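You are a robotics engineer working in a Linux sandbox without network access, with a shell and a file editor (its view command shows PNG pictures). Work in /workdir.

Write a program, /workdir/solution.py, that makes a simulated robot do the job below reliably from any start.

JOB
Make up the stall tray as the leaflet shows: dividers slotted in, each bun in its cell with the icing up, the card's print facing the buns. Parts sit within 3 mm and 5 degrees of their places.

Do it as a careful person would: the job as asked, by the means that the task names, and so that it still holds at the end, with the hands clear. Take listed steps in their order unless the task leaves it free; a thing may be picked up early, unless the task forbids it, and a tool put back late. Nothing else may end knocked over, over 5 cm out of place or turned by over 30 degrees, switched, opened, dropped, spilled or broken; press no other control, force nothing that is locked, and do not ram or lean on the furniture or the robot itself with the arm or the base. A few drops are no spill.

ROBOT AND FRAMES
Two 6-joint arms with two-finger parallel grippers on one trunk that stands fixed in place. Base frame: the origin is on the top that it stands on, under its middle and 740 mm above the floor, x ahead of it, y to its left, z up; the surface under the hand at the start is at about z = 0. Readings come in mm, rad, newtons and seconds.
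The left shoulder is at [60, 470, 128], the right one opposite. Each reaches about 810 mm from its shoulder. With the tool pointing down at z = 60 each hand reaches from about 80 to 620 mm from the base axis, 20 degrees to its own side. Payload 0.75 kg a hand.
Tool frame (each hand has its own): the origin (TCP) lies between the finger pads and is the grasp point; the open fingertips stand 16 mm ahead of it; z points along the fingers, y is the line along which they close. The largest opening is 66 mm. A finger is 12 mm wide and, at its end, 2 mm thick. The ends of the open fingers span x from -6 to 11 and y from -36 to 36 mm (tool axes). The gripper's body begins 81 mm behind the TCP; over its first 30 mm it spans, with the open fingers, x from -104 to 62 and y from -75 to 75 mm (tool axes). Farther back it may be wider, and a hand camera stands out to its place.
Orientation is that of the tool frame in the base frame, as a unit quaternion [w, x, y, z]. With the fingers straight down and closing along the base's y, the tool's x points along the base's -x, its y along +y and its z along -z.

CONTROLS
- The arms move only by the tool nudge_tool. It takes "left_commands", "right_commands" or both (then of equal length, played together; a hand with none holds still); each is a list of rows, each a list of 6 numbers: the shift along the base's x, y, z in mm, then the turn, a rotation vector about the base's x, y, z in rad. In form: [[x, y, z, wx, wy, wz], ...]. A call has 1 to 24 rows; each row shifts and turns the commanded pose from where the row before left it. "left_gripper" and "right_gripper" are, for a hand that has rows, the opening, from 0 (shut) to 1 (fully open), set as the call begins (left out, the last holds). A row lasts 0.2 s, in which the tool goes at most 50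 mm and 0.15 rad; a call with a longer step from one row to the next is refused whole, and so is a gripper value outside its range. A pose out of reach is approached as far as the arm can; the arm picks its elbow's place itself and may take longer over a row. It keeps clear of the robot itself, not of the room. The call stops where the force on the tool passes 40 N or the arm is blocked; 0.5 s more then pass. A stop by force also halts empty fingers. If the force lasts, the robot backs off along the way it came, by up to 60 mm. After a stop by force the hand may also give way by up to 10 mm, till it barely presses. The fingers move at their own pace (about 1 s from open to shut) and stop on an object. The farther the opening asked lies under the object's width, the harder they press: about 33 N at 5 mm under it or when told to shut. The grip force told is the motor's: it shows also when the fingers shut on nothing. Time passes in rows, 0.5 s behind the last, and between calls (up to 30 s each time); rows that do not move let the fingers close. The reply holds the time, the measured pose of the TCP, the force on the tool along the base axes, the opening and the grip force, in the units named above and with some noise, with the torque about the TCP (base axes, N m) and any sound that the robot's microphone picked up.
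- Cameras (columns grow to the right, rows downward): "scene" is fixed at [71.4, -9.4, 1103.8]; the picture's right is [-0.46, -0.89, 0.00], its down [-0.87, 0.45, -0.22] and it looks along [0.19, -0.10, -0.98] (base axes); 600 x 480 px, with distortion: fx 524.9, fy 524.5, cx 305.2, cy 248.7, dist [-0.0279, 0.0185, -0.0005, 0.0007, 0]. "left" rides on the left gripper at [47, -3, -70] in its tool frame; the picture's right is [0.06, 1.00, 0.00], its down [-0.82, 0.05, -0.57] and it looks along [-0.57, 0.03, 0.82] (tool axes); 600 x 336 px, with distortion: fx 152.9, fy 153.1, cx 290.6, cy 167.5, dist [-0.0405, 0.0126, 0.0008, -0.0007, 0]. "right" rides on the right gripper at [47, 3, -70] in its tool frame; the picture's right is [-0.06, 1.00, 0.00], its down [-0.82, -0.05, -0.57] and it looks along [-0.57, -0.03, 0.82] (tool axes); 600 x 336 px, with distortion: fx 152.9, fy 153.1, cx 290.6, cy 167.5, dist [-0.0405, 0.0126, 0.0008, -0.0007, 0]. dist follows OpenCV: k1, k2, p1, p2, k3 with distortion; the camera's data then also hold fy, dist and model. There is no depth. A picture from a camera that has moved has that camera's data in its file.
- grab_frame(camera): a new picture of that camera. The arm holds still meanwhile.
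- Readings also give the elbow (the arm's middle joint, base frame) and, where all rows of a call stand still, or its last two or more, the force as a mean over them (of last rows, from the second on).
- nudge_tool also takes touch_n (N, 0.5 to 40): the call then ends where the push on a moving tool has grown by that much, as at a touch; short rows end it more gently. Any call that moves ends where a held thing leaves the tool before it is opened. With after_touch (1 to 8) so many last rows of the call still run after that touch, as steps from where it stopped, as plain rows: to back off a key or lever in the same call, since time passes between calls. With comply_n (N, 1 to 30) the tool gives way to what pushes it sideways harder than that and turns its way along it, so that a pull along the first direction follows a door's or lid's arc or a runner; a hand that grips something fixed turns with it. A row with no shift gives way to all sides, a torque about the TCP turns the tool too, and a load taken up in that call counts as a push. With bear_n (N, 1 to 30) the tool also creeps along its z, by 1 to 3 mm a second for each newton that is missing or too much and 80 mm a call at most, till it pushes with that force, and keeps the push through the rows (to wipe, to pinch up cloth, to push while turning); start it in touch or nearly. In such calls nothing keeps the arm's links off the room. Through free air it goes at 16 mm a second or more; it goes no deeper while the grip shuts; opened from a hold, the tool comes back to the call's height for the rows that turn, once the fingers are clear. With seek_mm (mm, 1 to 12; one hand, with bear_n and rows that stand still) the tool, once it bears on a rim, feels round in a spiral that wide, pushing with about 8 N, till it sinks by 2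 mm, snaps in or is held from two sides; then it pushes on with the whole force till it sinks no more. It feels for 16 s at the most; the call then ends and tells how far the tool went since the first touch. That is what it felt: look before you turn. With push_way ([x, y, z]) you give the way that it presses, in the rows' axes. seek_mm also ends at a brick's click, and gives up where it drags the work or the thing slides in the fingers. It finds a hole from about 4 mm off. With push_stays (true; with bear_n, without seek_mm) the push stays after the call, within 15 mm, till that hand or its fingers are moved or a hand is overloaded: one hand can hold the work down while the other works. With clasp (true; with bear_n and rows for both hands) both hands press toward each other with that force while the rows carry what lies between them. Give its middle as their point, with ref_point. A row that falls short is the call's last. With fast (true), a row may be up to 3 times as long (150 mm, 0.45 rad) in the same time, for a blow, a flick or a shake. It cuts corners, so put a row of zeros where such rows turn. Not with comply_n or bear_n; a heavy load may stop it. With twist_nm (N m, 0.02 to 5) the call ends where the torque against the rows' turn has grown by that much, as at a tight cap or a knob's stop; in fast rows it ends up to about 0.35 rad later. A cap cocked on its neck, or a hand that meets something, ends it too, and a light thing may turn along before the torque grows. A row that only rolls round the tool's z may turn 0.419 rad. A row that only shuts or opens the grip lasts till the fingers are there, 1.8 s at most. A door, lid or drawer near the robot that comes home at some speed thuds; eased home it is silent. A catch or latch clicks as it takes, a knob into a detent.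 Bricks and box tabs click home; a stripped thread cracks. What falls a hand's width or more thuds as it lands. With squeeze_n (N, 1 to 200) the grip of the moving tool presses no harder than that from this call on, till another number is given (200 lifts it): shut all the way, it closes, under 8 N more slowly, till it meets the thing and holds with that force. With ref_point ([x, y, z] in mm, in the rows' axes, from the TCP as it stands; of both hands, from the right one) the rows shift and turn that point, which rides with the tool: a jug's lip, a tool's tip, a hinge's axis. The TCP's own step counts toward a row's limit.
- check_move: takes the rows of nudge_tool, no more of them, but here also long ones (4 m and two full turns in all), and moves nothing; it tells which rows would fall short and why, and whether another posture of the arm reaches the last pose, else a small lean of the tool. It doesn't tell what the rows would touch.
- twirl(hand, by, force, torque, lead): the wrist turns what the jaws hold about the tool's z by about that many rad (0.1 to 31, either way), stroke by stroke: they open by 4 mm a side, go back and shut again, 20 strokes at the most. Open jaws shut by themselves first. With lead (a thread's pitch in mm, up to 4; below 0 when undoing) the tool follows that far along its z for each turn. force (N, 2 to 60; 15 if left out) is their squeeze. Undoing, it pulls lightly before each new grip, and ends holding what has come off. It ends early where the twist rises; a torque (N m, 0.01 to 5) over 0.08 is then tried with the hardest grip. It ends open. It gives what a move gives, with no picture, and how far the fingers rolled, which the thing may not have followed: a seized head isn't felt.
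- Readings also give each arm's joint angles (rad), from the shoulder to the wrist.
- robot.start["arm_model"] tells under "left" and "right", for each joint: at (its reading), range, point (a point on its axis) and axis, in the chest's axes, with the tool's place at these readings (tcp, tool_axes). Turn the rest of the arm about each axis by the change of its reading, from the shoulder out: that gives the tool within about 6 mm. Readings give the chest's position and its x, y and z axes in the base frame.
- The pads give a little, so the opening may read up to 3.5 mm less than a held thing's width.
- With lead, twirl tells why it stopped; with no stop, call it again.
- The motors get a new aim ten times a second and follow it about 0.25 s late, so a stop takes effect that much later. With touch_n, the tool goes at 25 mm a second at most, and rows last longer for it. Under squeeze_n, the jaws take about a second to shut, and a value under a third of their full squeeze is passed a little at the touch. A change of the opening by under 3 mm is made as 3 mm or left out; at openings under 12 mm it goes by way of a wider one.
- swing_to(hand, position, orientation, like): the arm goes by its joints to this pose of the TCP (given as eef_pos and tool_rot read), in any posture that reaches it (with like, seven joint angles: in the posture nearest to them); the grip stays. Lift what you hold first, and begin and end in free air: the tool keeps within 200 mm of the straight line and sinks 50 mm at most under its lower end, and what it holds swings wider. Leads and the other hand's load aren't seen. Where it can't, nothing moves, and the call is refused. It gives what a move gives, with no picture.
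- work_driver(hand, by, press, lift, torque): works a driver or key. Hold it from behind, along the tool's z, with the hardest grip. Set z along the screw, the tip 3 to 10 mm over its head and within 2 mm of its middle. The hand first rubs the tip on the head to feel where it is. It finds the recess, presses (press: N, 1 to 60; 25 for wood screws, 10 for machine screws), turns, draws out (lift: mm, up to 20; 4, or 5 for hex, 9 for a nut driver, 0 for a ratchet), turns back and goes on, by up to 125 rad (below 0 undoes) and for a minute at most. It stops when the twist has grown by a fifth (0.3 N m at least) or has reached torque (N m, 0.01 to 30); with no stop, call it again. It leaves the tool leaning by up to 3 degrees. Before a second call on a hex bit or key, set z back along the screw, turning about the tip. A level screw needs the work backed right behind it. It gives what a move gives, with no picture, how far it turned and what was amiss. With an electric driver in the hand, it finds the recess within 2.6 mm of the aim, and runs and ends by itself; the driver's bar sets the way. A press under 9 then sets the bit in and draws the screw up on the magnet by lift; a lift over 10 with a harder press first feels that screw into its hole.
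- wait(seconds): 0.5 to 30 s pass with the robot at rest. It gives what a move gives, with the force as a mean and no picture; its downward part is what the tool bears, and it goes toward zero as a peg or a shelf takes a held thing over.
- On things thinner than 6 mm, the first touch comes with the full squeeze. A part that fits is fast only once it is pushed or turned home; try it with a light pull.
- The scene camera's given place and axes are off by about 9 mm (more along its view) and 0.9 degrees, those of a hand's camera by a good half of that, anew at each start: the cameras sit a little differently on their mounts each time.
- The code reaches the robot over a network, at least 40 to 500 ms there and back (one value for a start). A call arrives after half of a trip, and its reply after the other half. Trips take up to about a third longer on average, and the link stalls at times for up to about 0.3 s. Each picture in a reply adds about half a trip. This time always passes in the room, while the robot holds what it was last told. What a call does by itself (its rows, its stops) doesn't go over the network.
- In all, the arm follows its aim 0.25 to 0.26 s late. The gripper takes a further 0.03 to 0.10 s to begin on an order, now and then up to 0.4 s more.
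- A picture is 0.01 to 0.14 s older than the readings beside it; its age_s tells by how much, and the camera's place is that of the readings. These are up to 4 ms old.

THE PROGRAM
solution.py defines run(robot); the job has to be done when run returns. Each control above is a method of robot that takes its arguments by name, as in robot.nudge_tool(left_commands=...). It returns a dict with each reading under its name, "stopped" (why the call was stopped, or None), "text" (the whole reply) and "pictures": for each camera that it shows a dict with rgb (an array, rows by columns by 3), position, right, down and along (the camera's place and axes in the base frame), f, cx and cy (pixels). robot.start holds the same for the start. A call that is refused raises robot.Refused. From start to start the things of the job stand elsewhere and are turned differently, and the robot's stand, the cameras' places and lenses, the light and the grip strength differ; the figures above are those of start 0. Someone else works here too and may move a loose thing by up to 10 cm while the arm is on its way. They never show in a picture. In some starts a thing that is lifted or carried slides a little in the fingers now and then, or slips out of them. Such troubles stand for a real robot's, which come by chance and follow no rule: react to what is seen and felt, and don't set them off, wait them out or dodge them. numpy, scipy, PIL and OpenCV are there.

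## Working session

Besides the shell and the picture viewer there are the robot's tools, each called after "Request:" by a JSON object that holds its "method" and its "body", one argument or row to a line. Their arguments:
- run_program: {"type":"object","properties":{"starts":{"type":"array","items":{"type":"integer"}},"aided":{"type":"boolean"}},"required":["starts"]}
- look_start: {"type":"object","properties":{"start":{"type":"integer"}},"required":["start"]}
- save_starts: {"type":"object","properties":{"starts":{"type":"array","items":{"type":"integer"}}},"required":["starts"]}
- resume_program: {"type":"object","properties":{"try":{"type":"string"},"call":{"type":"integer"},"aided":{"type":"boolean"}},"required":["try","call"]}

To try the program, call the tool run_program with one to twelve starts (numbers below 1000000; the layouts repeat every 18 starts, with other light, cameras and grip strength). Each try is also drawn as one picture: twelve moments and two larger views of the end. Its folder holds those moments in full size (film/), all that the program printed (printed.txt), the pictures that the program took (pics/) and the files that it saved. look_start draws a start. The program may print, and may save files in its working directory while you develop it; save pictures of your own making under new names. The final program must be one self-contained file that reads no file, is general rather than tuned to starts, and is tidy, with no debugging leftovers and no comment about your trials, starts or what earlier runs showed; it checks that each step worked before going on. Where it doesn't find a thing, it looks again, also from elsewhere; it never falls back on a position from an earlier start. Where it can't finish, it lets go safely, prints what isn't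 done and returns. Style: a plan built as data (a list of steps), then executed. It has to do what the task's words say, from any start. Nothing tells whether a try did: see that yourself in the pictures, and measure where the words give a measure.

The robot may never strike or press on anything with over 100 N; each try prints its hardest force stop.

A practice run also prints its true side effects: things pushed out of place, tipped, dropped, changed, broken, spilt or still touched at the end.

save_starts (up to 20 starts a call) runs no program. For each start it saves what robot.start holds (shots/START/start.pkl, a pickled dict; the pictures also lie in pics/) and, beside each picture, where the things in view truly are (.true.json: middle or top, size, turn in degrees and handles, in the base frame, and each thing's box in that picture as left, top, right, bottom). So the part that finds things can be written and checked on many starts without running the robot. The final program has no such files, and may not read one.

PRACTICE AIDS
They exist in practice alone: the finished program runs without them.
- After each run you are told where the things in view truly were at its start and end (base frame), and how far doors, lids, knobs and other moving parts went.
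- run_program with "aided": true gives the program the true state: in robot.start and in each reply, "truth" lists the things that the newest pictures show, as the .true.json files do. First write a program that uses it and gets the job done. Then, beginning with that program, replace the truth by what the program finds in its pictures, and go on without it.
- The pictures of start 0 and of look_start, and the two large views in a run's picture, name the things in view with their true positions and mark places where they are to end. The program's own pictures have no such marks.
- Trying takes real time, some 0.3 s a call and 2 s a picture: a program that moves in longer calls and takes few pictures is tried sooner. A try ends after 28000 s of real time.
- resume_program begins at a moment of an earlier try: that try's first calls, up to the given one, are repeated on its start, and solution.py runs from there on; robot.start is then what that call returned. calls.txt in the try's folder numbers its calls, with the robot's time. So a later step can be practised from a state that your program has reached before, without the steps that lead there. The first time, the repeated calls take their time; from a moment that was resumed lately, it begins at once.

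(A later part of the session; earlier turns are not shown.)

```bash
cd /workdir && cat src/g_plates.py
```

```text
# ---------------------------------------------------------------- holding dividers and card

# How deep the fingertips go over the top edge, and where along the plate they may hold it, each with the least lean
# (degrees) at which the camera then sees enough of an end or a notch to set the plate in.
HOLDS = {LONG: (16, {-40: -30, 40: -30, -95: 90, 95: 90}), SHORT: (16, {-30: 10, -60: -30, 30: 90, 60: 90}),
         CARD: (22, {-14: -30, -29: 90, 14: 90, 29: 90})}
# A divider over a level frame on the ground: upright, and fallen to either side.
LIES = [np.eye(4), *(pose((0, side * 11, 2.5), rot(EX * side * np.pi / 2)) for side in (1, -1))]
# How far a plate slides (along, up) and turns in the fingers.
CARRIED, JOLTED, SLIPPED, SWUNG, KNOCKED = np.array([[3.0, 1.2, 0.7], [1.5, 2, 3], [2.5, 7, 4], [1.5, 3, 25],
                                                     [6, 5, 12]]) * [1, 1, DEG]
PINCH_DOUBT = spread(0.01, 0.5, 0.01, 0.5 * DEG, 0.01 * DEG, 0.6 * DEG)
STAND_DOUBT = spread(1.5, 1, 0.3, 0.3 * DEG, 0.1 * DEG, 0.6 * DEG)
GROUND_DOUBT = spread(5, 4, 1.2, 3 * DEG, 0.7 * DEG, 2.5 * DEG)
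AIR_DOUBT = spread(2, 5, 2, 1.5 * DEG, 1 * DEG, 2 * DEG)
SEAT_DOUBT = spread(1, 0.4, 3, 0.5 * DEG, 2 * DEG, 0.3 * DEG)


def span(shape, G):
    """The width of a shape between the fingers in a grip G, which is the pose of the tool in the shape's frame."""
    return np.ptp(shape.bounds[:, np.abs(G[:3, 1]).argmax()])


def wide(shape, G):
    """The opening at which the fingers come down over a plate."""
    return span(shape, G) + 19


def shut_on(arm, shape, G):
    return 0.3 * span(shape, G) < arm.opening < 1.1 * span(shape, G) + 2


def by_faces(G):
    return abs(G[1, 1]) > 0.7


def alike(one, other):
    """Whether two grips face the same way along a plate, so that the fingers can slide from one to the other."""
    return one[1, 1] * other[1, 1] > 0


def backed(G, height):
    """A grip drawn back from the plate, square to its length."""
    return moved(G, -height * unit(G[:3, 2] * [0, 1, 1]))


def face_grips(shape):
    """Grips over the top edge, each with what it costs to take the plate so and to set it in so."""
    depth, offsets = HOLDS[shape]
    for offset, way, lean in itertools.product(offsets, (1, -1), (0, 10, -10, 20, -20, 30, -30, 40)):
        G = tool_pose((way * offset, 0, shape.bounds[1, 2] - depth), np.arccos(way), lean * DEG) @ pose(-TIP)
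        off_middle, awkward = abs(offset) / shape.bounds[1, 0], (lean / (15 if shape is CARD else 20)) ** 2
        yield G, off_middle + abs(lean) / 30, off_middle + awkward if lean >= offsets[offset] else np.inf


def edge_grips(shape):
    """Grips on both long edges of a fallen divider, each with its cost."""
    for lie, offset, way, lean in itertools.product(LIES[1:], HOLDS[shape][1], (1, -1), (0, 15, -15, 30)):
        G = tool_pose((way * offset, 0, 0.8 + abs(lean) / 10), np.arccos(way), lean * DEG) @ pose(-TIP)
        yield inv(lie) @ G, abs(offset) / shape.bounds[1, 0] + abs(lean) / 20


class PlateFinder(Mover):
    """Sees dividers and the card: where they stand, in the fingers, and wherever they may have fallen."""

    def spot_plate(self, view, part, near, doubt):
        """How well the picture shows the plate close to the pose near (0 to 1), and its pose."""
        eye, others = self.belief.eye(view), self.others(view, [part])
        guess, shifts = inv(eye) @ near, np.linspace(-2.2, 2.2, 7) if part.on in self.arms else [0]
        fit = max((Fit(view, part.shape, guess, doubt, others, NEAR, guess @ pose(shift * doubt[1, 1] ** 0.5 * EY))
                   for shift in shifts), key=lambda fit: fit.score)
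        if fit.score < 0.45 and part.on not in self.arms:
            fit = best_fit(view, part.shape, guess, doubt, others)
        return fit.score * (fit.count > 25), eye @ fit.T

    def rested(self, part, T, ceiling):
        """The level pose T, raised and pitched till the plate rests on what is under it, up to a ceiling."""
        middle, P = part.shape.bounds.mean(0), apply(T, part.shape.points)
        sunk, slopes = np.minimum(self.ground(P, [part]), ceiling) - P[:, 2], np.linspace(-0.4, 0.4, 161)
        lifts = (sunk - np.outer(slopes, part.shape.points[:, 0])).max(1)
        best = np.argmin(lifts + np.abs(slopes))
        return raised(moved(T @ pose(middle), np.r_[0, 0, 0, np.cross(T[:3, 0], EZ) * slopes[best]]),
                      lifts[best]) @ pose(-middle)

    def spot_fallen(self, view, part, spot, yaw):
        """Tries each way in which a divider may lie with its middle seen at the spot; gives the best score and pose."""
        eye, others, tried, fits = self.belief.eye(view), self.others(view, [part]), [], []
        ray = spot - eye[:3, 3]
        for lie, ceiling in itertools.product(LIES, (FLOOR, 50)):
            middle = spot
            for _ in range(3):
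                T = self.rested(part, flat(*middle[:2], 0, yaw) @ lie, ceiling)
                middle = eye[:3, 3] + ray * (apply(T, part.shape.bounds.mean(0))[2] - eye[2, 3]) / ray[2]
            if not any(np.allclose(T, other, atol=0.03) for other in tried):
                tried.append(T)
                doubt = adjoint(inv(lie)) @ GROUND_DOUBT @ adjoint(inv(lie)).T
                fits += [Fit(view, part.shape, inv(eye) @ T, doubt, others, stages) for stages in (NEAR, WIDE)]
        fit = max(fits, key=lambda fit: fit.score * min(fit.count, 70))
        return fit.score * (fit.count > 50), eye @ fit.T

    def find_dropped_plate(self, view, part):
        """Looks for a lost plate where it was taken from, and for a divider also all over the picture."""
        (carrier, at), eye = part.home, self.belief.eye(view)
        score, T = self.spot_plate(view, part, self.frame(carrier) @ at, STAND_DOUBT)
        options = [(score * (np.linalg.norm(gap(T, eye)[:2]) < 260), T, carrier)]
        if part.shape is not CARD:
            for shape, T in [(LEAFLET, T) for T in self.leaflets] + self.bodies(self.arms)[len(self.found):]:
                view.hide(apply(inv(eye) @ T, box_points(shape.bounds.T, 30)), 1)
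            spots = TopView(view, eye, 15).strips(part.shape)
            self.mask(view)
            options += [(*self.spot_fallen(view, part, raised(T, 15)[:3, 3], yaw_of(T)), "table") for T in spots]
        score, T, on = max(options, key=lambda option: option[0] + 0.03 * (option[2] != "table"))
        if score > 0.55:
            part.on, part.at = on, inv(self.frame(on)) @ T

    def find_plate(self, view, part, doubt):
        """Brings the pose of a plate that is to be grasped up to date, and gives it."""
        carrier, before = self.see(view, part.on) if part.on in self.found else self.frame(part.on), self.where(part)
        if part.on == "table" and part.shape is not CARD:
            score, T = self.spot_fallen(view, part, apply(before, part.shape.bounds.mean(0)), yaw_of(before))
        else:
            score, T = self.spot_plate(view, part, carrier @ part.at, doubt)
        seen = score > (0.3 if part.on in self.arms else 0.4)
        if seen:
            part.at = inv(carrier) @ T
        elif part.on not in self.arms:
            self.lose(part)
        if not seen or np.linalg.norm(gap(T, before) / [40, 40, 40, 0.4, 0.4, 0.4]) > 1:
            raise Trouble(f"the {part.name} is not where it was")
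        return T

    def track(self, view, part, doubt):
        """Brings the pose of a plate in the fingers up to date: as pinched, near its last pose, or rarely far off."""
        def square(at):
            return Fit(view, part.shape, inv(arm.mount) @ at, PINCH_DOUBT, None, NEAR[1:]).T

        arm, pad = self.arms[part.on], apply(inv(part.gripped_at), PAD) * [1, 0, 1]
        rim = (self.frame(part.on) @ part.gripped_at)[2] - [0, 0, 0, RIM]
        guesses = [(0, CARRIED, 0), (part.slid, doubt, 0), (part.slid, SLIPPED, 3), (part.slid, SWUNG, 3),
                   (part.slid, KNOCKED, 6)]
        along, up, turn = move = Strip(view, part.shape, square(part.gripped_at), rim).slide(pad, guesses)
        loose = up < -7 or abs(turn) > 9 * DEG if doubt is JOLTED else up < -4.5 or abs(turn) > 4.5 * DEG
        if loose or not shut_on(arm, part.shape, inv(part.at)):
            raise Trouble(f"the {part.name} has slipped in the fingers")
        part.at = arm.mount @ square(part.gripped_at @ pose(pad + (along, 0, up), rot(EY * turn)) @ pose(-pad))
        if np.linalg.norm((move - part.slid) / [2.5, 3, 1.5 * DEG]) > 1:
            part.slid = move


class PlateHandler(PlateFinder):
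    """Takes plates up, changes the grip on them and passes them from hand to hand."""

    def pinch(self, arm, part, T):
        """Shuts the fingers on the plate, which is at T and comes square between them."""
        arm.set_opening(0, squeeze_n=200)
        at, middle = inv(self.frame(arm.side)) @ T, part.shape.bounds.mean(0)
        if not shut_on(arm, part.shape, inv(at)):
            arm.set_opening(wide(part.shape, inv(at)))
            raise Trouble(f"the fingers did not shut on the {part.name}")
        across = at[:3, np.abs(at[1, :3]).argmax()]
        at = pose(TIP, rot(np.cross(across, EY * np.sign(across[1])))) @ pose(-TIP) @ at
        if part.on in self.found:
            part.home = part.on, part.at
        part.on, part.slid = arm.side, np.zeros(3)
        part.at = part.gripped_at = moved(at, -EY * apply(at, middle)[1])

    def look_aslant(self, arm, T, across, opening):
        """A picture from beside the tool pose T, on that side of a plate where the hand has more room."""
        def cost(T):
            q, other = self.belief.joints(arm, T), self.other(arm)
            crowded = self.apart(arm, [q], opening, other, other.q, other.opening)[0] < MARGIN
            return min(self.strain(arm, T, opening, above=0), 9) + 9 * crowded

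        options = [(cost(moved(T, way * 45 * across)) + 4 * (way == 0), way) for way in (1, -1, 0)]
        self.travel(arm, moved(T, min(options)[1] * 45 * across), opening)
        return self.look(arm.side)

    def grasp_plate(self, arm, part, G):
        """Brings the open fingers down over the plate by sight and shuts them; on its edges, down to the ground."""
        depth, opening, T = HOLDS[part.shape][0], wide(part.shape, G), self.where(part)
        if part.on in self.arms:
            back = moved(backed(G, depth + 45), 15 * np.sign(G[0, 3]) * EX)
            view = self.look_aslant(arm, T @ back, T[:3, 1], opening)
            self.sight_both(view)
            T = self.find_plate(view, part, AIR_DOUBT)
        self.travel(arm, T @ backed(G, depth + 45), opening)
        for height, speed in ((depth + 10, STEADY), (0 if by_faces(G) else -2.5, GENTLE)):
            T = self.find_plate(self.look(arm.side), part, STAND_DOUBT)
            self.glide(arm, T @ backed(G, height), speed)
        self.pinch(arm, part, T)

    def take_plate(self, arm, part, G):
        self.park(self.other(arm))
        self.grasp_plate(arm, part, G)
        self.rise(arm, 35, GENTLE)

    def standing_place(self, arm, part, grips):
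        """A pose for the plate on the bare table, near the hand, where that reaches the grips."""
        def reached(T):
            return all(within(self.belief.joints(arm, raised(T @ G, z)), 0.1) for G in grips for z in (0, 140))

        lie = min(LIES, key=lambda lie: (lie @ grips[0])[2, 2])
        places = [flat(x, y, 0, yaw * DEG) for x in range(110, 540, 35) for y in range(-455, 456, 35)
                  for yaw in range(0, 360, 20)]
        reach, here = part.shape.bounds[1, 0] + 10, self.frame(arm.side)
        P = np.vstack([apply(T, np.linspace((-reach, 0, 15), (reach, 0, 15), 11)) for T in places])
        rooms = np.minimum(self.clearance(P, list(self.arms), floor=False), self.leeway(P)).reshape(len(places), -1)
        options = [(np.linalg.norm(gap(T @ lie @ grips[0], here) * [1, 1, 0, 0, 0, 40]) / 200 - min(room, 50) / 15,
                    T @ lie) for T, room in zip(places, rooms.min(1)) if room > 15]
        options = (option for option in sorted(options, key=first) if reached(option[1]))
        options = [(cost + sum(self.strain(arm, T @ G, wide(part.shape, G), [part]) for G in grips), T)
                   for cost, T in itertools.islice(options, 60)]
        cost, T = min(options, key=first, default=(np.inf, None))
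        if cost == np.inf:
            raise Trouble(f"there is no room on the table for the {part.name}")
        return T

    def stand_up(self, arm, part, T):
        """Lets the plate down onto the table at T, between loose fingers.

        It comes down on an arc about its far corner and settles by itself, however it has slid or swung."""
        G = inv(part.gripped_at)
        tool = raised(T @ G, HOLDS[part.shape][0] - 8 if by_faces(G) else 3)
        spoke = apply(tool, PAD) - apply(T, -np.sign(G[0, 3]) * part.shape.bounds[1] * EX)
        hinge, low = unit(np.cross(spoke, EZ)), np.arcsin(unit(spoke)[2])
        turns = np.linspace(min(np.pi / 2 - low, 0.85), 0, 8)
        arc = [moved(tool, rot(hinge * turn) @ spoke - spoke) for turn in turns]
        self.carry(arm, arc[0])
        self.glide(arm, arc[0])
        arm.follow(paced(arm, np.array([arm.q, *(self.belief.joints(arm, step) for step in arc[1:])]), 1.5 * GENTLE))
        arm.set_opening(span(part.shape, G) + 5)
        here = self.frame(arm.side) @ part.gripped_at
        part.on, part.at = "table", raised(here, T[2, 3] - here[2, 3])

    def regrip(self, arm, part, G):
        """Changes to the grip G on the table."""
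        self.park(self.other(arm))
        self.stand_up(arm, part, self.standing_place(arm, part, [inv(part.gripped_at), G]))
        self.glide(arm, part.at @ G, GENTLE)
        self.pinch(arm, part, part.at)
        self.rise(arm, 35, GENTLE)

    def meeting(self, part, giver, given, taken):
        """A pose of the plate, low over the table, at which both hands have room and reach their grips with ease."""
        taker, options, opening = self.other(giver), [], wide(part.shape, taken)
        hand = np.vstack([HOUSING, *(finger_points(width) for width in (0, 22, 40))])
        if spatial.cKDTree(apply(given, hand)).query(apply(taken, hand), distance_upper_bound=24)[0].min() < 24:
            return None
        _, side, up = -unit(given[:3, 2] * [0, 1, 1]) - unit(taken[:3, 2] * [0, 1, 1])
        for x, y, z, yaw in itertools.product((180, 250, 320), (-70, 0, 70), (60, 110), range(0, 360, 30)):
            T = flat(x, y, z, yaw * DEG) @ pose(R=rot(EX * np.arctan2(side, up)))
            a, b = self.belief.joints(giver, T @ given), self.belief.joints(taker, T @ taken)
            if within(a, 0.15) and within(b, 0.15):
                options.append((abs(a[3]) + abs(b[3]) - min(a[2], b[2], 1.2) + z / 100, T, a, b))
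        for _, T, a, b in sorted(options, key=first)[:25]:
            if (self.room(giver, [a], wide(part.shape, given), [apply(inv(given), part.hull)], [part])[0] > MARGIN
                    and self.room(taker, [b], opening, (), [part])[0] > MARGIN
                    and self.apart(giver, [a], span(part.shape, given), taker, b, opening)[0] > 8):
                return T
        return None

    def passing(self, part, giver, given, then=None):
        """The other hand's grip, facing as the grip then does, and the plate's pose for a hand-over; or None."""
        for taken, _, _ in sorted(face_grips(part.shape), key=lambda grip: grip[1]):
            meeting = self.meeting(part, giver, given, taken) if then is None or alike(taken, then) else None
            if meeting is not None:
                return taken, meeting
        return None

    def hand_over(self, part, G, meeting):
        giver, given = self.arms[part.on], inv(part.at)
        taker = self.other(giver)
        self.park(taker)
        self.carry(giver, meeting @ given)
        self.glide(giver, meeting @ given)
        view = self.look(giver.side)
        if by_faces(given):
            self.track(view, part, CARRIED)
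        self.sight_both(view)
        self.grasp_plate(taker, part, G)
        giver.set_opening(wide(part.shape, given))
        self.glide(giver, self.frame(giver.side) @ pose(-40 * EZ))

    def set_upright(self, part):
        """Takes a fallen divider by its edges and passes it to the other hand, which takes it by its faces."""
        if part.on in self.arms:
            takes = [(0, self.arms[part.on], inv(part.at))]
        else:
            takes = [(cost + self.strain(arm, self.where(part) @ G, wide(part.shape, G), [part]), arm, G)
                     for arm in self.arms.values() for G, cost in edge_grips(part.shape)]
        for cost, giver, G in sorted(takes, key=first):
            passing = self.passing(part, giver, G) if cost < np.inf else None
            if passing:
                if part.on not in self.arms:
                    self.take_plate(giver, part, G)
                return self.hand_over(part, *passing)
        raise Trouble(f"no grip takes up the fallen {part.name}")


# ---------------------------------------------------------------- slotting them in
# A stance is a plate's pose against its seat: its shift toward the end nearer the fingers, how far that end and the
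# other are aside, and their heights. The near end goes into its slot first, slides to the slot's end, the far end
# follows, and then both sink. Each stage is a list of stances, with the rows to take to each and how it sways there.

DEPTH = RIM - FLOOR
POISED = np.array([-2.2, 0, 0, DEPTH + 4, DEPTH + 18])
STAGES = (
    [((-2.2, 0, 0, DEPTH - 7, DEPTH + 8), 16, (0, 1, 0, 0, 0))],
    [((1.8, 0, 0, DEPTH - 7, DEPTH + 4), 9, (0, 0.7, 0, 0, 0)),
     ((1.8, 0, 0, DEPTH - 9, DEPTH - 6), 16, (0, 0, 1.3, 0, 0))],
    [((0.3, 0, 0, 6, 6), 10, (1, 0, 0, 0, 0)), ((0, 0, 0, -3, -3), 10, (0.7, 0.4, 0.4, 0, 0))],
)
SEAT_OPENING = 14.0


def tool_for(shape, G, stance):
    """The pose of the tool, in a seat's frame, that gives a plate held in the grip G a stance."""
    along, near_y, far_y, near_z, far_z = stance
    way, length = np.sign(G[0, 3]), 2 * shape.bounds[1, 0]
    return twist([way * along, (near_y + far_y) / 2, (near_z + far_z) / 2,
                  0, way * (far_z - near_z) / length, way * (near_y - far_y) / length]) @ G


class PlateSetter(PlateHandler):
    """Slots dividers and the card into the tray."""

    def plan_plate(self, part, seats):
        """The hand and grip to take the plate, those to set it in, the seat, and a hand-over if one is needed."""
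        here, grips, takes, sets = self.where(part), list(face_grips(part.shape)), [], []
        for arm, (G, taking, setting) in itertools.product(self.arms.values(), grips):
            if part.on not in self.arms:
                takes.append((taking + self.strain(arm, here @ G, wide(part.shape, G), [part]), arm, G))
            elif part.on == arm.side and alike(G, part.at):
                takes.append((taking, arm, G))
            for seat in seats if setting < np.inf else ():
                goal = self.frame("tray") @ seat
                if within(self.belief.joints(arm, goal @ tool_for(part.shape, G, POISED))):
                    sets.append((setting + self.strain(arm, goal @ G, SEAT_OPENING, [part]), arm, G, seat))
        plans, tried = [], set()
        for (taking, giver, given), (setting, setter, last, seat) in itertools.product(takes, sets):
            detour = 6 if giver is not setter else 0 if given is last else 3 if alike(given, last) else np.inf
            if taking + detour + setting < np.inf:
                plans.append((taking + detour + setting, giver, given, setter, last, seat))
        for _, giver, given, setter, last, seat in sorted(plans, key=first):
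            key = (giver.side, id(given), alike(given, last))
            passing = None if giver is setter or key in tried else self.passing(part, giver, given, last)
            if giver is setter or passing:
                return giver, given, setter, last, seat, passing
            tried.add(key)
        raise Trouble(f"no grip takes the {part.name} to its place")

    def stance(self, part, goal):
        way = int(np.sign(inv(part.at)[0, 3]))
        ends = np.outer([way, -way], part.shape.bounds[1] * EX)
        near, far = apply(inv(goal) @ self.where(part), ends) - ends
        return np.array([way * (near[0] + far[0]) / 2, near[1], far[1], near[2], far[2]])

    def sway(self, arm, part, goal, stage, size, lead):
        """Leads the plate through a stage, swaying by that size so that it finds its slots."""
        stances = [self.stance(part, goal)]
        for stance, rows, sway in stage:
            t = np.arange(1, rows + 1)
            swing = size * np.sin(0.9 * t) * np.minimum((rows - t) / 3, 1)
            stances += list(stances[-1] + np.outer(np.minimum(1.3 * t / rows, 1), stance + lead - stances[-1])
                            + np.outer(swing, sway))
        poses = [goal @ tool_for(part.shape, inv(part.at), stance) for stance in stances[1:]]
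        arm.follow(np.array([self.belief.joints(arm, T) for T in poses]))
        self.belief.loosen("tray", 2, 0.5 * DEG)

    def lower(self, arm, part, seat):
        """Works the plate into its slots, choosing each stage by what the hand's camera shows."""
        tries, leads = np.zeros(len(STAGES)), np.zeros((len(STAGES), 5))
        for _ in range(14):
            view = self.look(arm.side)
            self.track(view, part, JOLTED if tries.any() else CARRIED)
            goal = self.see(view, "tray") @ seat
            along, aside, _, near, far = self.stance(part, goal)
            both_in = max(near, far) < DEPTH - 3 and abs(aside) < 4.5
            near_in = near < DEPTH - 3.5 and abs(aside) < 2.5 and along > -7
            stage = 2 if both_in else 1 if near_in else 0
            if both_in and (tries[2] == 3 or tries[2] and max(near, far) < 5.5):
                return
            if tries[stage] == 3:
                break
            if stage == 0:
                poised = goal @ tool_for(part.shape, inv(part.at), POISED)
                if near > DEPTH + 9:
                    self.glide(arm, *((raised(poised, 20), STEADY) if near > DEPTH + 40 else (poised, GENTLE)))
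                    continue
                end = apply(part.at, np.sign(inv(part.at)[0, 3]) * part.shape.bounds[1] * EX)
                self.settle(arm, poised, end, (0.9, 3))
            tries[stage] += 1
            self.sway(arm, part, goal, STAGES[stage], 0.2 + 0.7 * tries[stage], leads[stage])
            if stage == 0:
                leads[0, 0] += 0.7 * np.clip(POISED[0] - self.stance(part, goal)[0], -3, 3)
        raise Trouble(f"the {part.name} does not go into its slots")

    def check_plate(self, arm, part, seat):
        """Looks from beside the plate whether it sits in its seat."""
        across = (self.frame("tray") @ seat)[:3, 1]
        view = self.look_aslant(arm, raised(self.frame(arm.side), 25), across, wide(part.shape, np.eye(4)))
        self.lose(part)
        tray = self.see(view, "tray")
        score, T = self.spot_plate(view, part, tray @ seat, SEAT_DOUBT)
        if score < 0.42:
            raise Trouble(f"the {part.name} is not seen in the tray")
        part.on, part.at = "tray", inv(tray) @ T
        ends = np.outer(part.shape.bounds[:, 0], EX)
        if np.any(np.abs(apply(inv(seat) @ part.at, ends) - ends) > (3, 2.5, 5)):
            raise Trouble(f"the {part.name} does not sit in its slots")
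        part.at = seat

    def slot_in(self, part, place):
        """The whole step for a divider or the card."""
        if not (by_faces(part.at) if part.on in self.arms else self.where(part)[2, 2] > 0.75):
            self.set_upright(part)
        seats = [place] if part.shape is CARD else [place, place @ flat(0, 0, 0, np.pi)]
        giver, given, arm, last, seat, passing = self.plan_plate(part, seats)
        sure = part.on == "stand" or part.on in self.arms
        (self.regrip if part.on in self.arms else self.take_plate)(giver, part, given)
        if passing:
            self.hand_over(part, *passing)
        if passing or last is not given or not sure:
            self.regrip(arm, part, last)
        self.carry(arm, self.frame("tray") @ seat @ inv(part.at))
        self.lower(arm, part, seat)
        arm.set_opening(SEAT_OPENING)
        part.on, part.at = part.home = "tray", seat
        self.rise(arm, HOLDS[part.shape][0] + 22)
        self.check_plate(arm, part, seat)
```

```bash
cd /workdir && cat src/i_job.py; cat dev_drop.py dev_diag.py devlog.py; cat t71.py
```

```text
# ---------------------------------------------------------------- the job

# The leaflet's steps in their order: what to do, with which part, and that part's place in the tray's frame.
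PLAN = [
    ("slot_in", "long divider", flat(0, 0, FLOOR)),
    ("slot_in", "short divider", flat(-PITCH, 0, FLOOR, np.pi / 2)),
    ("slot_in", "short divider", flat(0, 0, FLOOR, np.pi / 2)),
    ("slot_in", "short divider", flat(PITCH, 0, FLOOR, np.pi / 2)),
    ("slot_in", "card", flat(0, 83.5, FLOOR)),
    ("fill", "strawberry bun", cell(0, BACK)),
    ("fill", "vanilla bun", cell(1, BACK)),
    ("fill", "pandan bun", cell(2, BACK)),
    ("fill", "chocolate bun", cell(3, BACK)),
    ("fill", "pandan bun", cell(0, FRONT)),
    ("fill", "chocolate bun", cell(1, FRONT)),
    ("fill", "strawberry bun", cell(2, FRONT)),
    ("fill", "vanilla bun", cell(3, FRONT)),
]
ATTEMPTS = 7


class Worker(BunHandler):
    """Works through the plan, and takes stock and tries again where a step did not work."""

    def __init__(self, robot):
        super().__init__(robot)
        self.chosen, self.done = {}, set()

    def choose(self, number):
        """The part for a step: the one it has begun with, else the nearest of its kind that is not spoken for."""
        def distance(part):
            return np.inf if part.on == "lost" else np.linalg.norm(gap(self.where(part), goal)[:2])

        name, goal = PLAN[number][1], self.frame("tray") @ PLAN[number][2]
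        if number not in self.chosen:
            free = [part for part in self.parts if part.name == name and part not in self.chosen.values()]
            self.chosen[number] = min(free, key=distance)
        return self.chosen[number]

    def get_clear(self):
        """Notes what the hands no longer hold, draws the empty ones back and raises them all out of the work."""
        for part in self.parts:
            if part.on in self.arms and not shut_on(self.arms[part.on], part.shape, inv(part.at)):
                self.lose(part)
        for arm in sorted(self.arms.values(), key=lambda arm: len(self.on(arm.side))):
            back = self.frame(arm.side) @ pose(-35 * EZ)
            if not self.on(arm.side) and not self.parked(arm) and within(self.belief.joints(arm, back)):
                self.glide(arm, back, GENTLE)
            self.glide(arm, self.aloft(arm, self.frame(arm.side)), GENTLE)
            self.park(arm)

    def survey(self, near):
        """Pictures of the table from more and more places, those first that are closest to the spot near."""
        yield self.look("scene")
        for arm in sorted(self.arms.values(), key=lambda arm: np.linalg.norm(arm.shoulder[:2] - near)):
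            spots = [near, *np.multiply(LOOKOUTS, (1, np.sign(arm.shoulder[1])))] if not self.on(arm.side) else []
            for spot in sorted(spots, key=lambda spot: np.linalg.norm(spot - near)):
                yield self.overlook(arm, *spot)
            self.park(arm)

    def take_stock(self, part):
        """Looks the table over till the tray and the part, or what that stands on, are seen."""
        self.get_clear()
        seen = {"table", *self.arms}
        for view in self.survey((self.frame("tray") if part.at is None else self.where(part))[:2, 3]):
            seen |= self.find_fixtures(view)
            self.find_buns(view)
            if part.on == "lost" and part.at is not None and view.camera != "scene":
                (self.find_dropped_bun if isinstance(part.shape, Dome) else self.find_dropped_plate)(view, part)
            self.chart(view)
            if {"tray", part.on} <= seen:
                return
        raise Trouble(f"the {part.name if 'tray' in seen else 'tray'} is not found")

    def carry_out(self, number):
        (action, _, place), part = PLAN[number], self.choose(number)
        for attempt in range(ATTEMPTS):
            self.variety = np.clip(attempt - 1, 0, 2)
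            try:
                if attempt or part.on == "lost":
                    self.take_stock(part)
                getattr(self, action)(part, place)
                return self.done.add(number)
            except (Trouble, self.robot.Refused) as trouble:
                print(f"step {number + 1}: {trouble}")
        raise Trouble(f"step {number + 1} did not work")

    def review(self):
        """Looks into the filled tray, and closer where a bun is in doubt; one that is off its place is set anew."""
        def in_place(view, part, place):
            goal = self.see(view, "tray") @ place
            T = self.spot_bun(view, part, goal, (4, 4, 0.3))
            return T is not None and np.linalg.norm(gap(T, goal)[:2]) < 3.5

        def look_at(T, height):
            arm = min(self.arms.values(), key=lambda arm: np.linalg.norm(arm.shoulder - T[:3, 3]))
            self.park(self.other(arm))
            return self.overlook(arm, *T[:2, 3], height)

        whole = look_at(self.frame("tray"), 170)
        doubted = [number for number, (action, _, place) in enumerate(PLAN)
                   if action == "fill" and not in_place(whole, self.chosen[number], place)]
        for number in doubted:
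            part, place = self.chosen[number], PLAN[number][2]
            if not in_place(look_at(self.where(part), 130), part, place):
                self.done.remove(number)
                self.carry_out(number)

    def finish(self):
        """Puts down on the table what the hands still hold, and takes them clear."""
        self.get_clear()
        for arm in self.arms.values():
            for part in self.on(arm.side):
                if isinstance(part.shape, Dome):
                    self.put_aside(arm, part)
                else:
                    self.stand_up(arm, part, self.standing_place(arm, part, [inv(part.gripped_at)]))
                self.get_clear()


def run(robot):
    worker = Worker(robot)
    try:
        worker.get_bearings()
        for number in range(len(PLAN)):
            worker.carry_out(number)
        worker.review()
    except (Trouble, robot.Refused) as trouble:
        print("stopped:", trouble)
    try:
        worker.finish()
    except (Trouble, robot.Refused) as trouble:
        print("stopped:", trouble)
    left = [f"{name} (step {number + 1})" for number, (_, name, _) in enumerate(PLAN) if number not in worker.done]
    print("not done: " + ", ".join(left) if left else "the tray is made up")


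# ======== dev: lets go of things on purpose, to practise the recovery
_DR=dict(w=None,left=0,rng=None)
_send=Arm.send
def _dsend(s,aims,**o):
    w=_DR['w']; held=w.on(s.side) if w else []
    if held and _DR['left'] and len(aims)>8 and _sys._getframe(2).f_code.co_name=='reach' and not any(held[0].on==k and a is not s and a.opening<10 and not w.parked(a) for k,a in w.arms.items()) and _DR['rng'].random()<DROP_P:
        _DR['left']-=1; k=int(_DR['rng'].integers(4,len(aims))); _send(s,aims[:k],**o)
        z=w.where(held[0])[:3,3]; _send(s,[s.aim],**{s.side+'_gripper':min((s.opening+12)/66,1)}); _send(s,[s.aim],**{s.side+'_gripper':0.}); s.take_charge()
        REC.grab_frame(camera='scene'); t=[t for t in _things() if t['name']==held[0].name]; t=min(t,key=lambda t:np.linalg.norm(t['centre'][:2]-z[:2])) if t else None
        print('DROP',REC.n,held[0].name,'from',z.round(),'tray',apply(inv(w.frame('tray')),z).round(),'stand',apply(inv(w.frame('stand')),z).round(),'->',t and (t['centre'],t['yaw'],t['tilt']),'open',s.opening)
        raise Trouble('let go on purpose')
    _send(s,aims,**o)
Arm.send=_dsend
_co=Worker.carry_out
def _dco(s,n):
    if _DR['rng'] is None: _DR['rng']=np.random.default_rng(int(abs(REC.start['right_eef_pos'][0])*10)+DROP_SEED)
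    _DR['w']=s; _DR['left']=DROPS[n]
    try: _co(s,n)
    except Trouble as t:
        print('GAVE UP',t); _DR['left']=0; s.finish()
        if n<4: raise
Worker.carry_out=_dco
DROPS=[1,1,1,1,0,1,1,1,1,1,1,1,1]; DROP_P=.3; DROP_SEED=1


# ======== dev diagnostics (truth is only printed, never used)
def _things():
    t=getattr(REC,'truth',None)
    if isinstance(t,dict): t=t.get('things',t)
    return t or []
def _true_tray():
    for t in _things():
        if 'tray' in t['name']: return flat(*t['centre'][:2],0,t['yaw']*DEG)@flat(0,-8)
def _true_rel(name,near):
    Tt=_true_tray()
    c=[(apply(inv(Tt),t['centre']),t) for t in _things() if name in t['name'] and 'stand' not in t['name']] if Tt is not None else []
    return min(c,key=lambda c:np.linalg.norm(c[0]-near)) if c else (None,None)
def _mid(part): return part.shape.bounds.mean(0)
def _wrap(cls,name,after):
    f=getattr(cls,name)
    def g(self,*a,**k):
        r=f(self,*a,**k); after(self,r,*a,**k); return r
    setattr(cls,name,g)
def _seen(self,tray,view,name):
    for part in self.on(view.camera) if name=='tray' else ():
        T=inv(tray)@self.where(part); p=apply(T,_mid(part)); q,t=_true_rel(part.name,p)
        print('     %d seen %s'%(REC.n,p),'tilt %.1f'%np.degrees(np.arccos(min(T[2,2],1))),'' if q is None else 'true-seen %s tilt %s'%((q-p).round(1),t.get('tilt')),getattr(part,'_d',np.zeros(0)).round(1))
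_wrap(Bench,'see',_seen)
_sw=PlateSetter.sway
def _sway(s,arm,part,goal,stage,size,lead):
    a=s.stance(part,goal); _sw(s,arm,part,goal,stage,size,lead); print('    ',REC.n,'stage',STAGES.index(stage),a.round(1),'->',s.stance(part,goal).round(1))
PlateSetter.sway=_sway
_wrap(PlateFinder,'track',lambda s,r,view,part,doubt:setattr(part,'_d',untwist(inv(part.gripped_at)@part.at)[[0,2,4]]*[1,1,57]))
_wrap(Strip,'slide',lambda s,r,pad,g:print('    ',REC.n,'slide',r*[1,1,57]))
_wrap(Mover,'settle',lambda s,r,arm,T,p,slack:print('    ',REC.n,'settle',(apply(s.frame(arm.side),p)-apply(T,p)).round(1)) if slack[0]<1 else 0)
import sys as _sys, pickle as _pk
_SNAP=open('snaps.pkl','wb')
def _snap(s,v,camera):
    _pk.dump((REC.n,dict(x=s.belief.x,P=s.belief.P,found=s.found,leaflets=s.leaflets,arms={k:(a.q,a.opening,a.mount) for k,a in s.arms.items()},
        parts=[(p.name,p.on,p.at,p.gripped_at) for p in s.parts],more=[(p.home,p.slid) for p in s.parts],charted=np.packbits(s.charted),cam=camera,caller=_sys._getframe(2).f_code.co_name,truth=_things())),_SNAP); _SNAP.flush()
_wrap(Bench,'look',_snap)
def _spot(s,T,view,part,near,doubt):
    if T is None: print('    ',REC.n,'spot',part.name,None); return
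    if part.on in s.arms:
        if doubt[2]>1: print('    ',REC.n,'bun slid',gap(T,near)[:3])
        return
    print('    ',REC.n,'spot',part.name,part.on,gap(T,near)[:3])
_wrap(BunHandler,'spot_bun',_spot)
_wrap(PlateFinder,'spot_plate',lambda s,r,view,part,near,doubt:print('    ',REC.n,'spot',part.name,part.on,'%.2f'%r[0],untwist(inv(near)@r[1])*[1,1,1,57,57,57]))
_wrap(PlateFinder,'spot_fallen',lambda s,r,view,part,spot,yaw:print('    ',REC.n,'fallen',part.name,part.on,'%.2f'%r[0],apply(r[1],_mid(part)),'yaw %.0f up %.2f'%(yaw_of(r[1])/DEG,r[1][2,2]),
    [(t['centre'],t['yaw'],t['tilt']) for t in _things() if t['name']==part.name and np.linalg.norm(t['centre']-apply(r[1],_mid(part)))<25]))
def _chk(s,r,arm,part,place):
    q,t=_true_rel(part.name,place[:3,3]); print('    ',REC.n,'check',gap(part.at,place)[:3],'true',None if q is None else q-place[:3,3])
_wrap(BunHandler,'set_in_cell',_chk)
_wrap(BunHandler,'take_bun',lambda s,r,arm,part,G,T:print('    ',REC.n,'took',arm.side,'open',arm.opening,'at',part.at[:3,3],'F',REC.last[arm.side+'_gripper_force']))
_wrap(PlateHandler,'take_plate',lambda s,r,arm,part,G:print('    ',REC.n,'took',arm.side,'open',arm.opening,'slip',untwist(G@part.at)*[1,1,1,57,57,57]))
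_wrap(Worker,'choose',lambda s,r,n:print('== step',n+1,r.name,r.on,'t',REC.t,'call',REC.n))
_wrap(Worker,'take_stock',lambda s,r,part:print('  ==',REC.n,'stock',part.name,part.on,s.where(part)[:3,3]))
_wrap(Mover,'get_bearings',lambda s,r:print('  lost after survey',[p.name for p in s.on('lost')],'leaflets',len(s.leaflets),'card yaw',round(yaw_of(s.parts[1].at),1)))
def _judge(s,r):
    if not _things(): return
    REC.grab_frame(camera='scene'); o=[]; ok=True
    for _,name,place in PLAN:
        m=apply(place,(LONG if 'long' in name else SHORT if 'short' in name else CARD).bounds.mean(0)) if 'bun' not in name else place[:3,3]
        q,t=_true_rel(name,m)
        if q is None: o.append(name[:2]+'?'); continue
        e=np.linalg.norm(q-m); ok&=e<3 and t.get('tilt',0)<5; o.append('%s%.1f'%(name[:2],e)+('/%s'%t['tilt'] if t.get('tilt') else ''))
    print('JUDGE',ok,*o)
_wrap(Worker,'finish',_judge)
import builtins as _b
_LOG=open('diag.txt','w')
def print(*a,**k):
    _b.print(*a,**k,file=_LOG,flush=True)
    if not str(a[0]).startswith(('  ','==')): _b.print(*a,**k)
_P=print
def print(*a,**k):
    if str(a[0]).startswith(('step','stopped')): a=(*a,'@',REC.n)
    _P(*a,**k)
def _desc(G): return '%s%+d/%+d'%('+' if G[0,0]<0 else '-',apply(G,TIP)[0],round(np.degrees(np.arcsin(G[2,0]))*-1))
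_wrap(PlateSetter,'plan_plate',lambda s,r,part,seats:print('    ',REC.n,'plan',r[0].side,_desc(r[1]),r[5] and _desc(r[5][0]),r[2].side,_desc(r[3])))
_wrap(PlateHandler,'regrip',lambda s,r,arm,part,G:print('    ',REC.n,'regrip',arm.side,'at',s.where(part)[:2,3],'open',arm.opening,'slip',untwist(G@part.at)*[1,1,1,57,57,57]))
_wrap(PlateHandler,'stand_up',lambda s,r,arm,part,T:print('    ',REC.n,'stood',gap(part.at,T)*[1,1,1,57,57,57],'tip z',apply(s.frame(arm.side),TIP)[2]))


# ======== dev logging
import pickle as _pickle, time as _time, traceback as _tb
np.set_printoptions(precision=2, suppress=True, linewidth=190)
class _Rec:
    def __init__(s, robot):
        s.r = robot; s.start = robot.start; s.Refused = robot.Refused; s.log = []; s.n = 0; s.t = 0; s.last = robot.start
        s.f = open('log.pkl', 'wb'); s.put('start', {}, robot.start)
    def put(s, m, k, r):
        r = dict(r); r['pictures'] = {c: dict(p, rgb=cv2.imencode('.png', p['rgb'])[1].tobytes()) for c, p in r.get('pictures', {}).items()}
        _pickle.dump((m, k, r), s.f); s.f.flush()
    def __getattr__(s, m):
        def call(**k):
            r = getattr(s.r, m)(**k); s.n += 1; s.t = r.get('time', s.t); s.put(m, k, r)
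            if 'time' in r: s.last = r
            if 'truth' in r: s.truth = r['truth']
            if r.get('stopped') or 'sound' in r.get('text', '') or 'heard' in r.get('text', ''):
                print('  !! call', s.n, r.get('stopped'), [l for l in r['text'].split('\n') if not l.startswith(('left_', 'right_', 'chest', 'time'))])
            return r
        return call
_run = run
REC = None
def run(robot):
    global REC
    REC = _Rec(robot); t = _time.time()
    try: _run(REC)
    finally: print('calls', REC.n, 'robot time', REC.t, 'real', round(_time.time() - t), 'cpu', round(_time.process_time()))
from lib import *
CASES=[('015_start0',52,3),('015_start17',26,0),('015_start17',91,4),('015_start17',213,3),('015_start1',160,2),('015_start2',24,0),('015_start2',92,4),('015_start2',146,3),('013_start6',47,0),('015_start1',22,0)]
def traces_of(L,S,ns,k):
    out=[]
    for n in ns:
        b,v=restore(L,S,n); lost=[p for p in b.parts if p.on in('lost','table') and 'divider' in p.name]
        for name in('tray','stand'): b.sight(v,name)
        eye=b.belief.eye(v); part=lost[0]; part.on='lost'
        for shape,T in [(LEAFLET,T) for T in b.leaflets]+b.bodies(b.arms)[2:]: v.hide(apply(inv(eye)@T,box_points(shape.bounds.T,30)),1)
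        out.append(Trace(v,eye,b.bodies()[:2]))
    return out,part,b
if __name__=='__main__':
  ims=[]
  for i in map(int,sys.argv[1:]):
    run,n0,k=CASES[i]; L=load(run); S=snaps(run); ns=[n for n in sorted(S) if n>n0][:4]; ns=ns[:next((j for j,n in enumerate(ns) if S[n]['caller'] not in('survey','overlook')),4)]
    t=time.time(); tr,part,b=traces_of(L,S,ns,k); t1=time.time()-t; near=restore(L,S,ns[0])[0].parts[b.parts.index(part)].at[:3,3]*[1,1,0]
    true=[(x['centre'],x['yaw'],x['tilt']) for x in S[ns[0]]['truth'] if x['name']==part.name and np.linalg.norm(x['centre'][:2]-near[:2])<60]
    tray=[x for x in S[ns[0]]['truth'] if 'tray' in x['name']][0]; X=flat(*tray['centre'][:2],0,tray['yaw']*DEG)@flat(0,-8.1)@inv(b.frame('tray'))
    print(run,ns,true,'%.1fs'%t1)
    for m in range(2,len(tr)+1):
        t=time.time(); T,sh=follow_traces(tr[:m],part.shape,near,np.random.default_rng(m)); Y=X@T
        print('  ',m,apply(Y,part.shape.bounds.mean(0)).round(),'yaw %.0f pitch %.0f tilt %.0f'%(yaw_of(Y)/DEG,np.degrees(np.arcsin(Y[2,0])),np.degrees(np.arccos(Y[2,2]))),np.round(sh,2),'%.1fs'%(time.time()-t))
    for x in tr[:3]:
        im=np.clip(x.view.image[...,::-1]*1.2,0,255); im[x.marks>.3,0]=255; im[x.marks==0]*=.5; im=im.astype(np.uint8); uv=x.view.project(apply(inv(x.eye)@T,part.shape.points))
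        c=np.clip(uv.mean(0),(100,80),np.array(im.shape[1::-1])-(100,80)).astype(int); im=cv2.resize(im,None,fx=2,fy=2)
        for p in uv[::3]*2+.5: cv2.circle(im,(int(p[0]),int(p[1])),0,(0,255,255))
        ims.append(im[2*c[1]-160:2*c[1]+160,2*c[0]-200:2*c[0]+200])
    ims+=[ims[-1]*0]*(-len(ims)%3)
  mont(ims,3); os.rename('v/a.png','v/b%s.png'%sys.argv[1])
```

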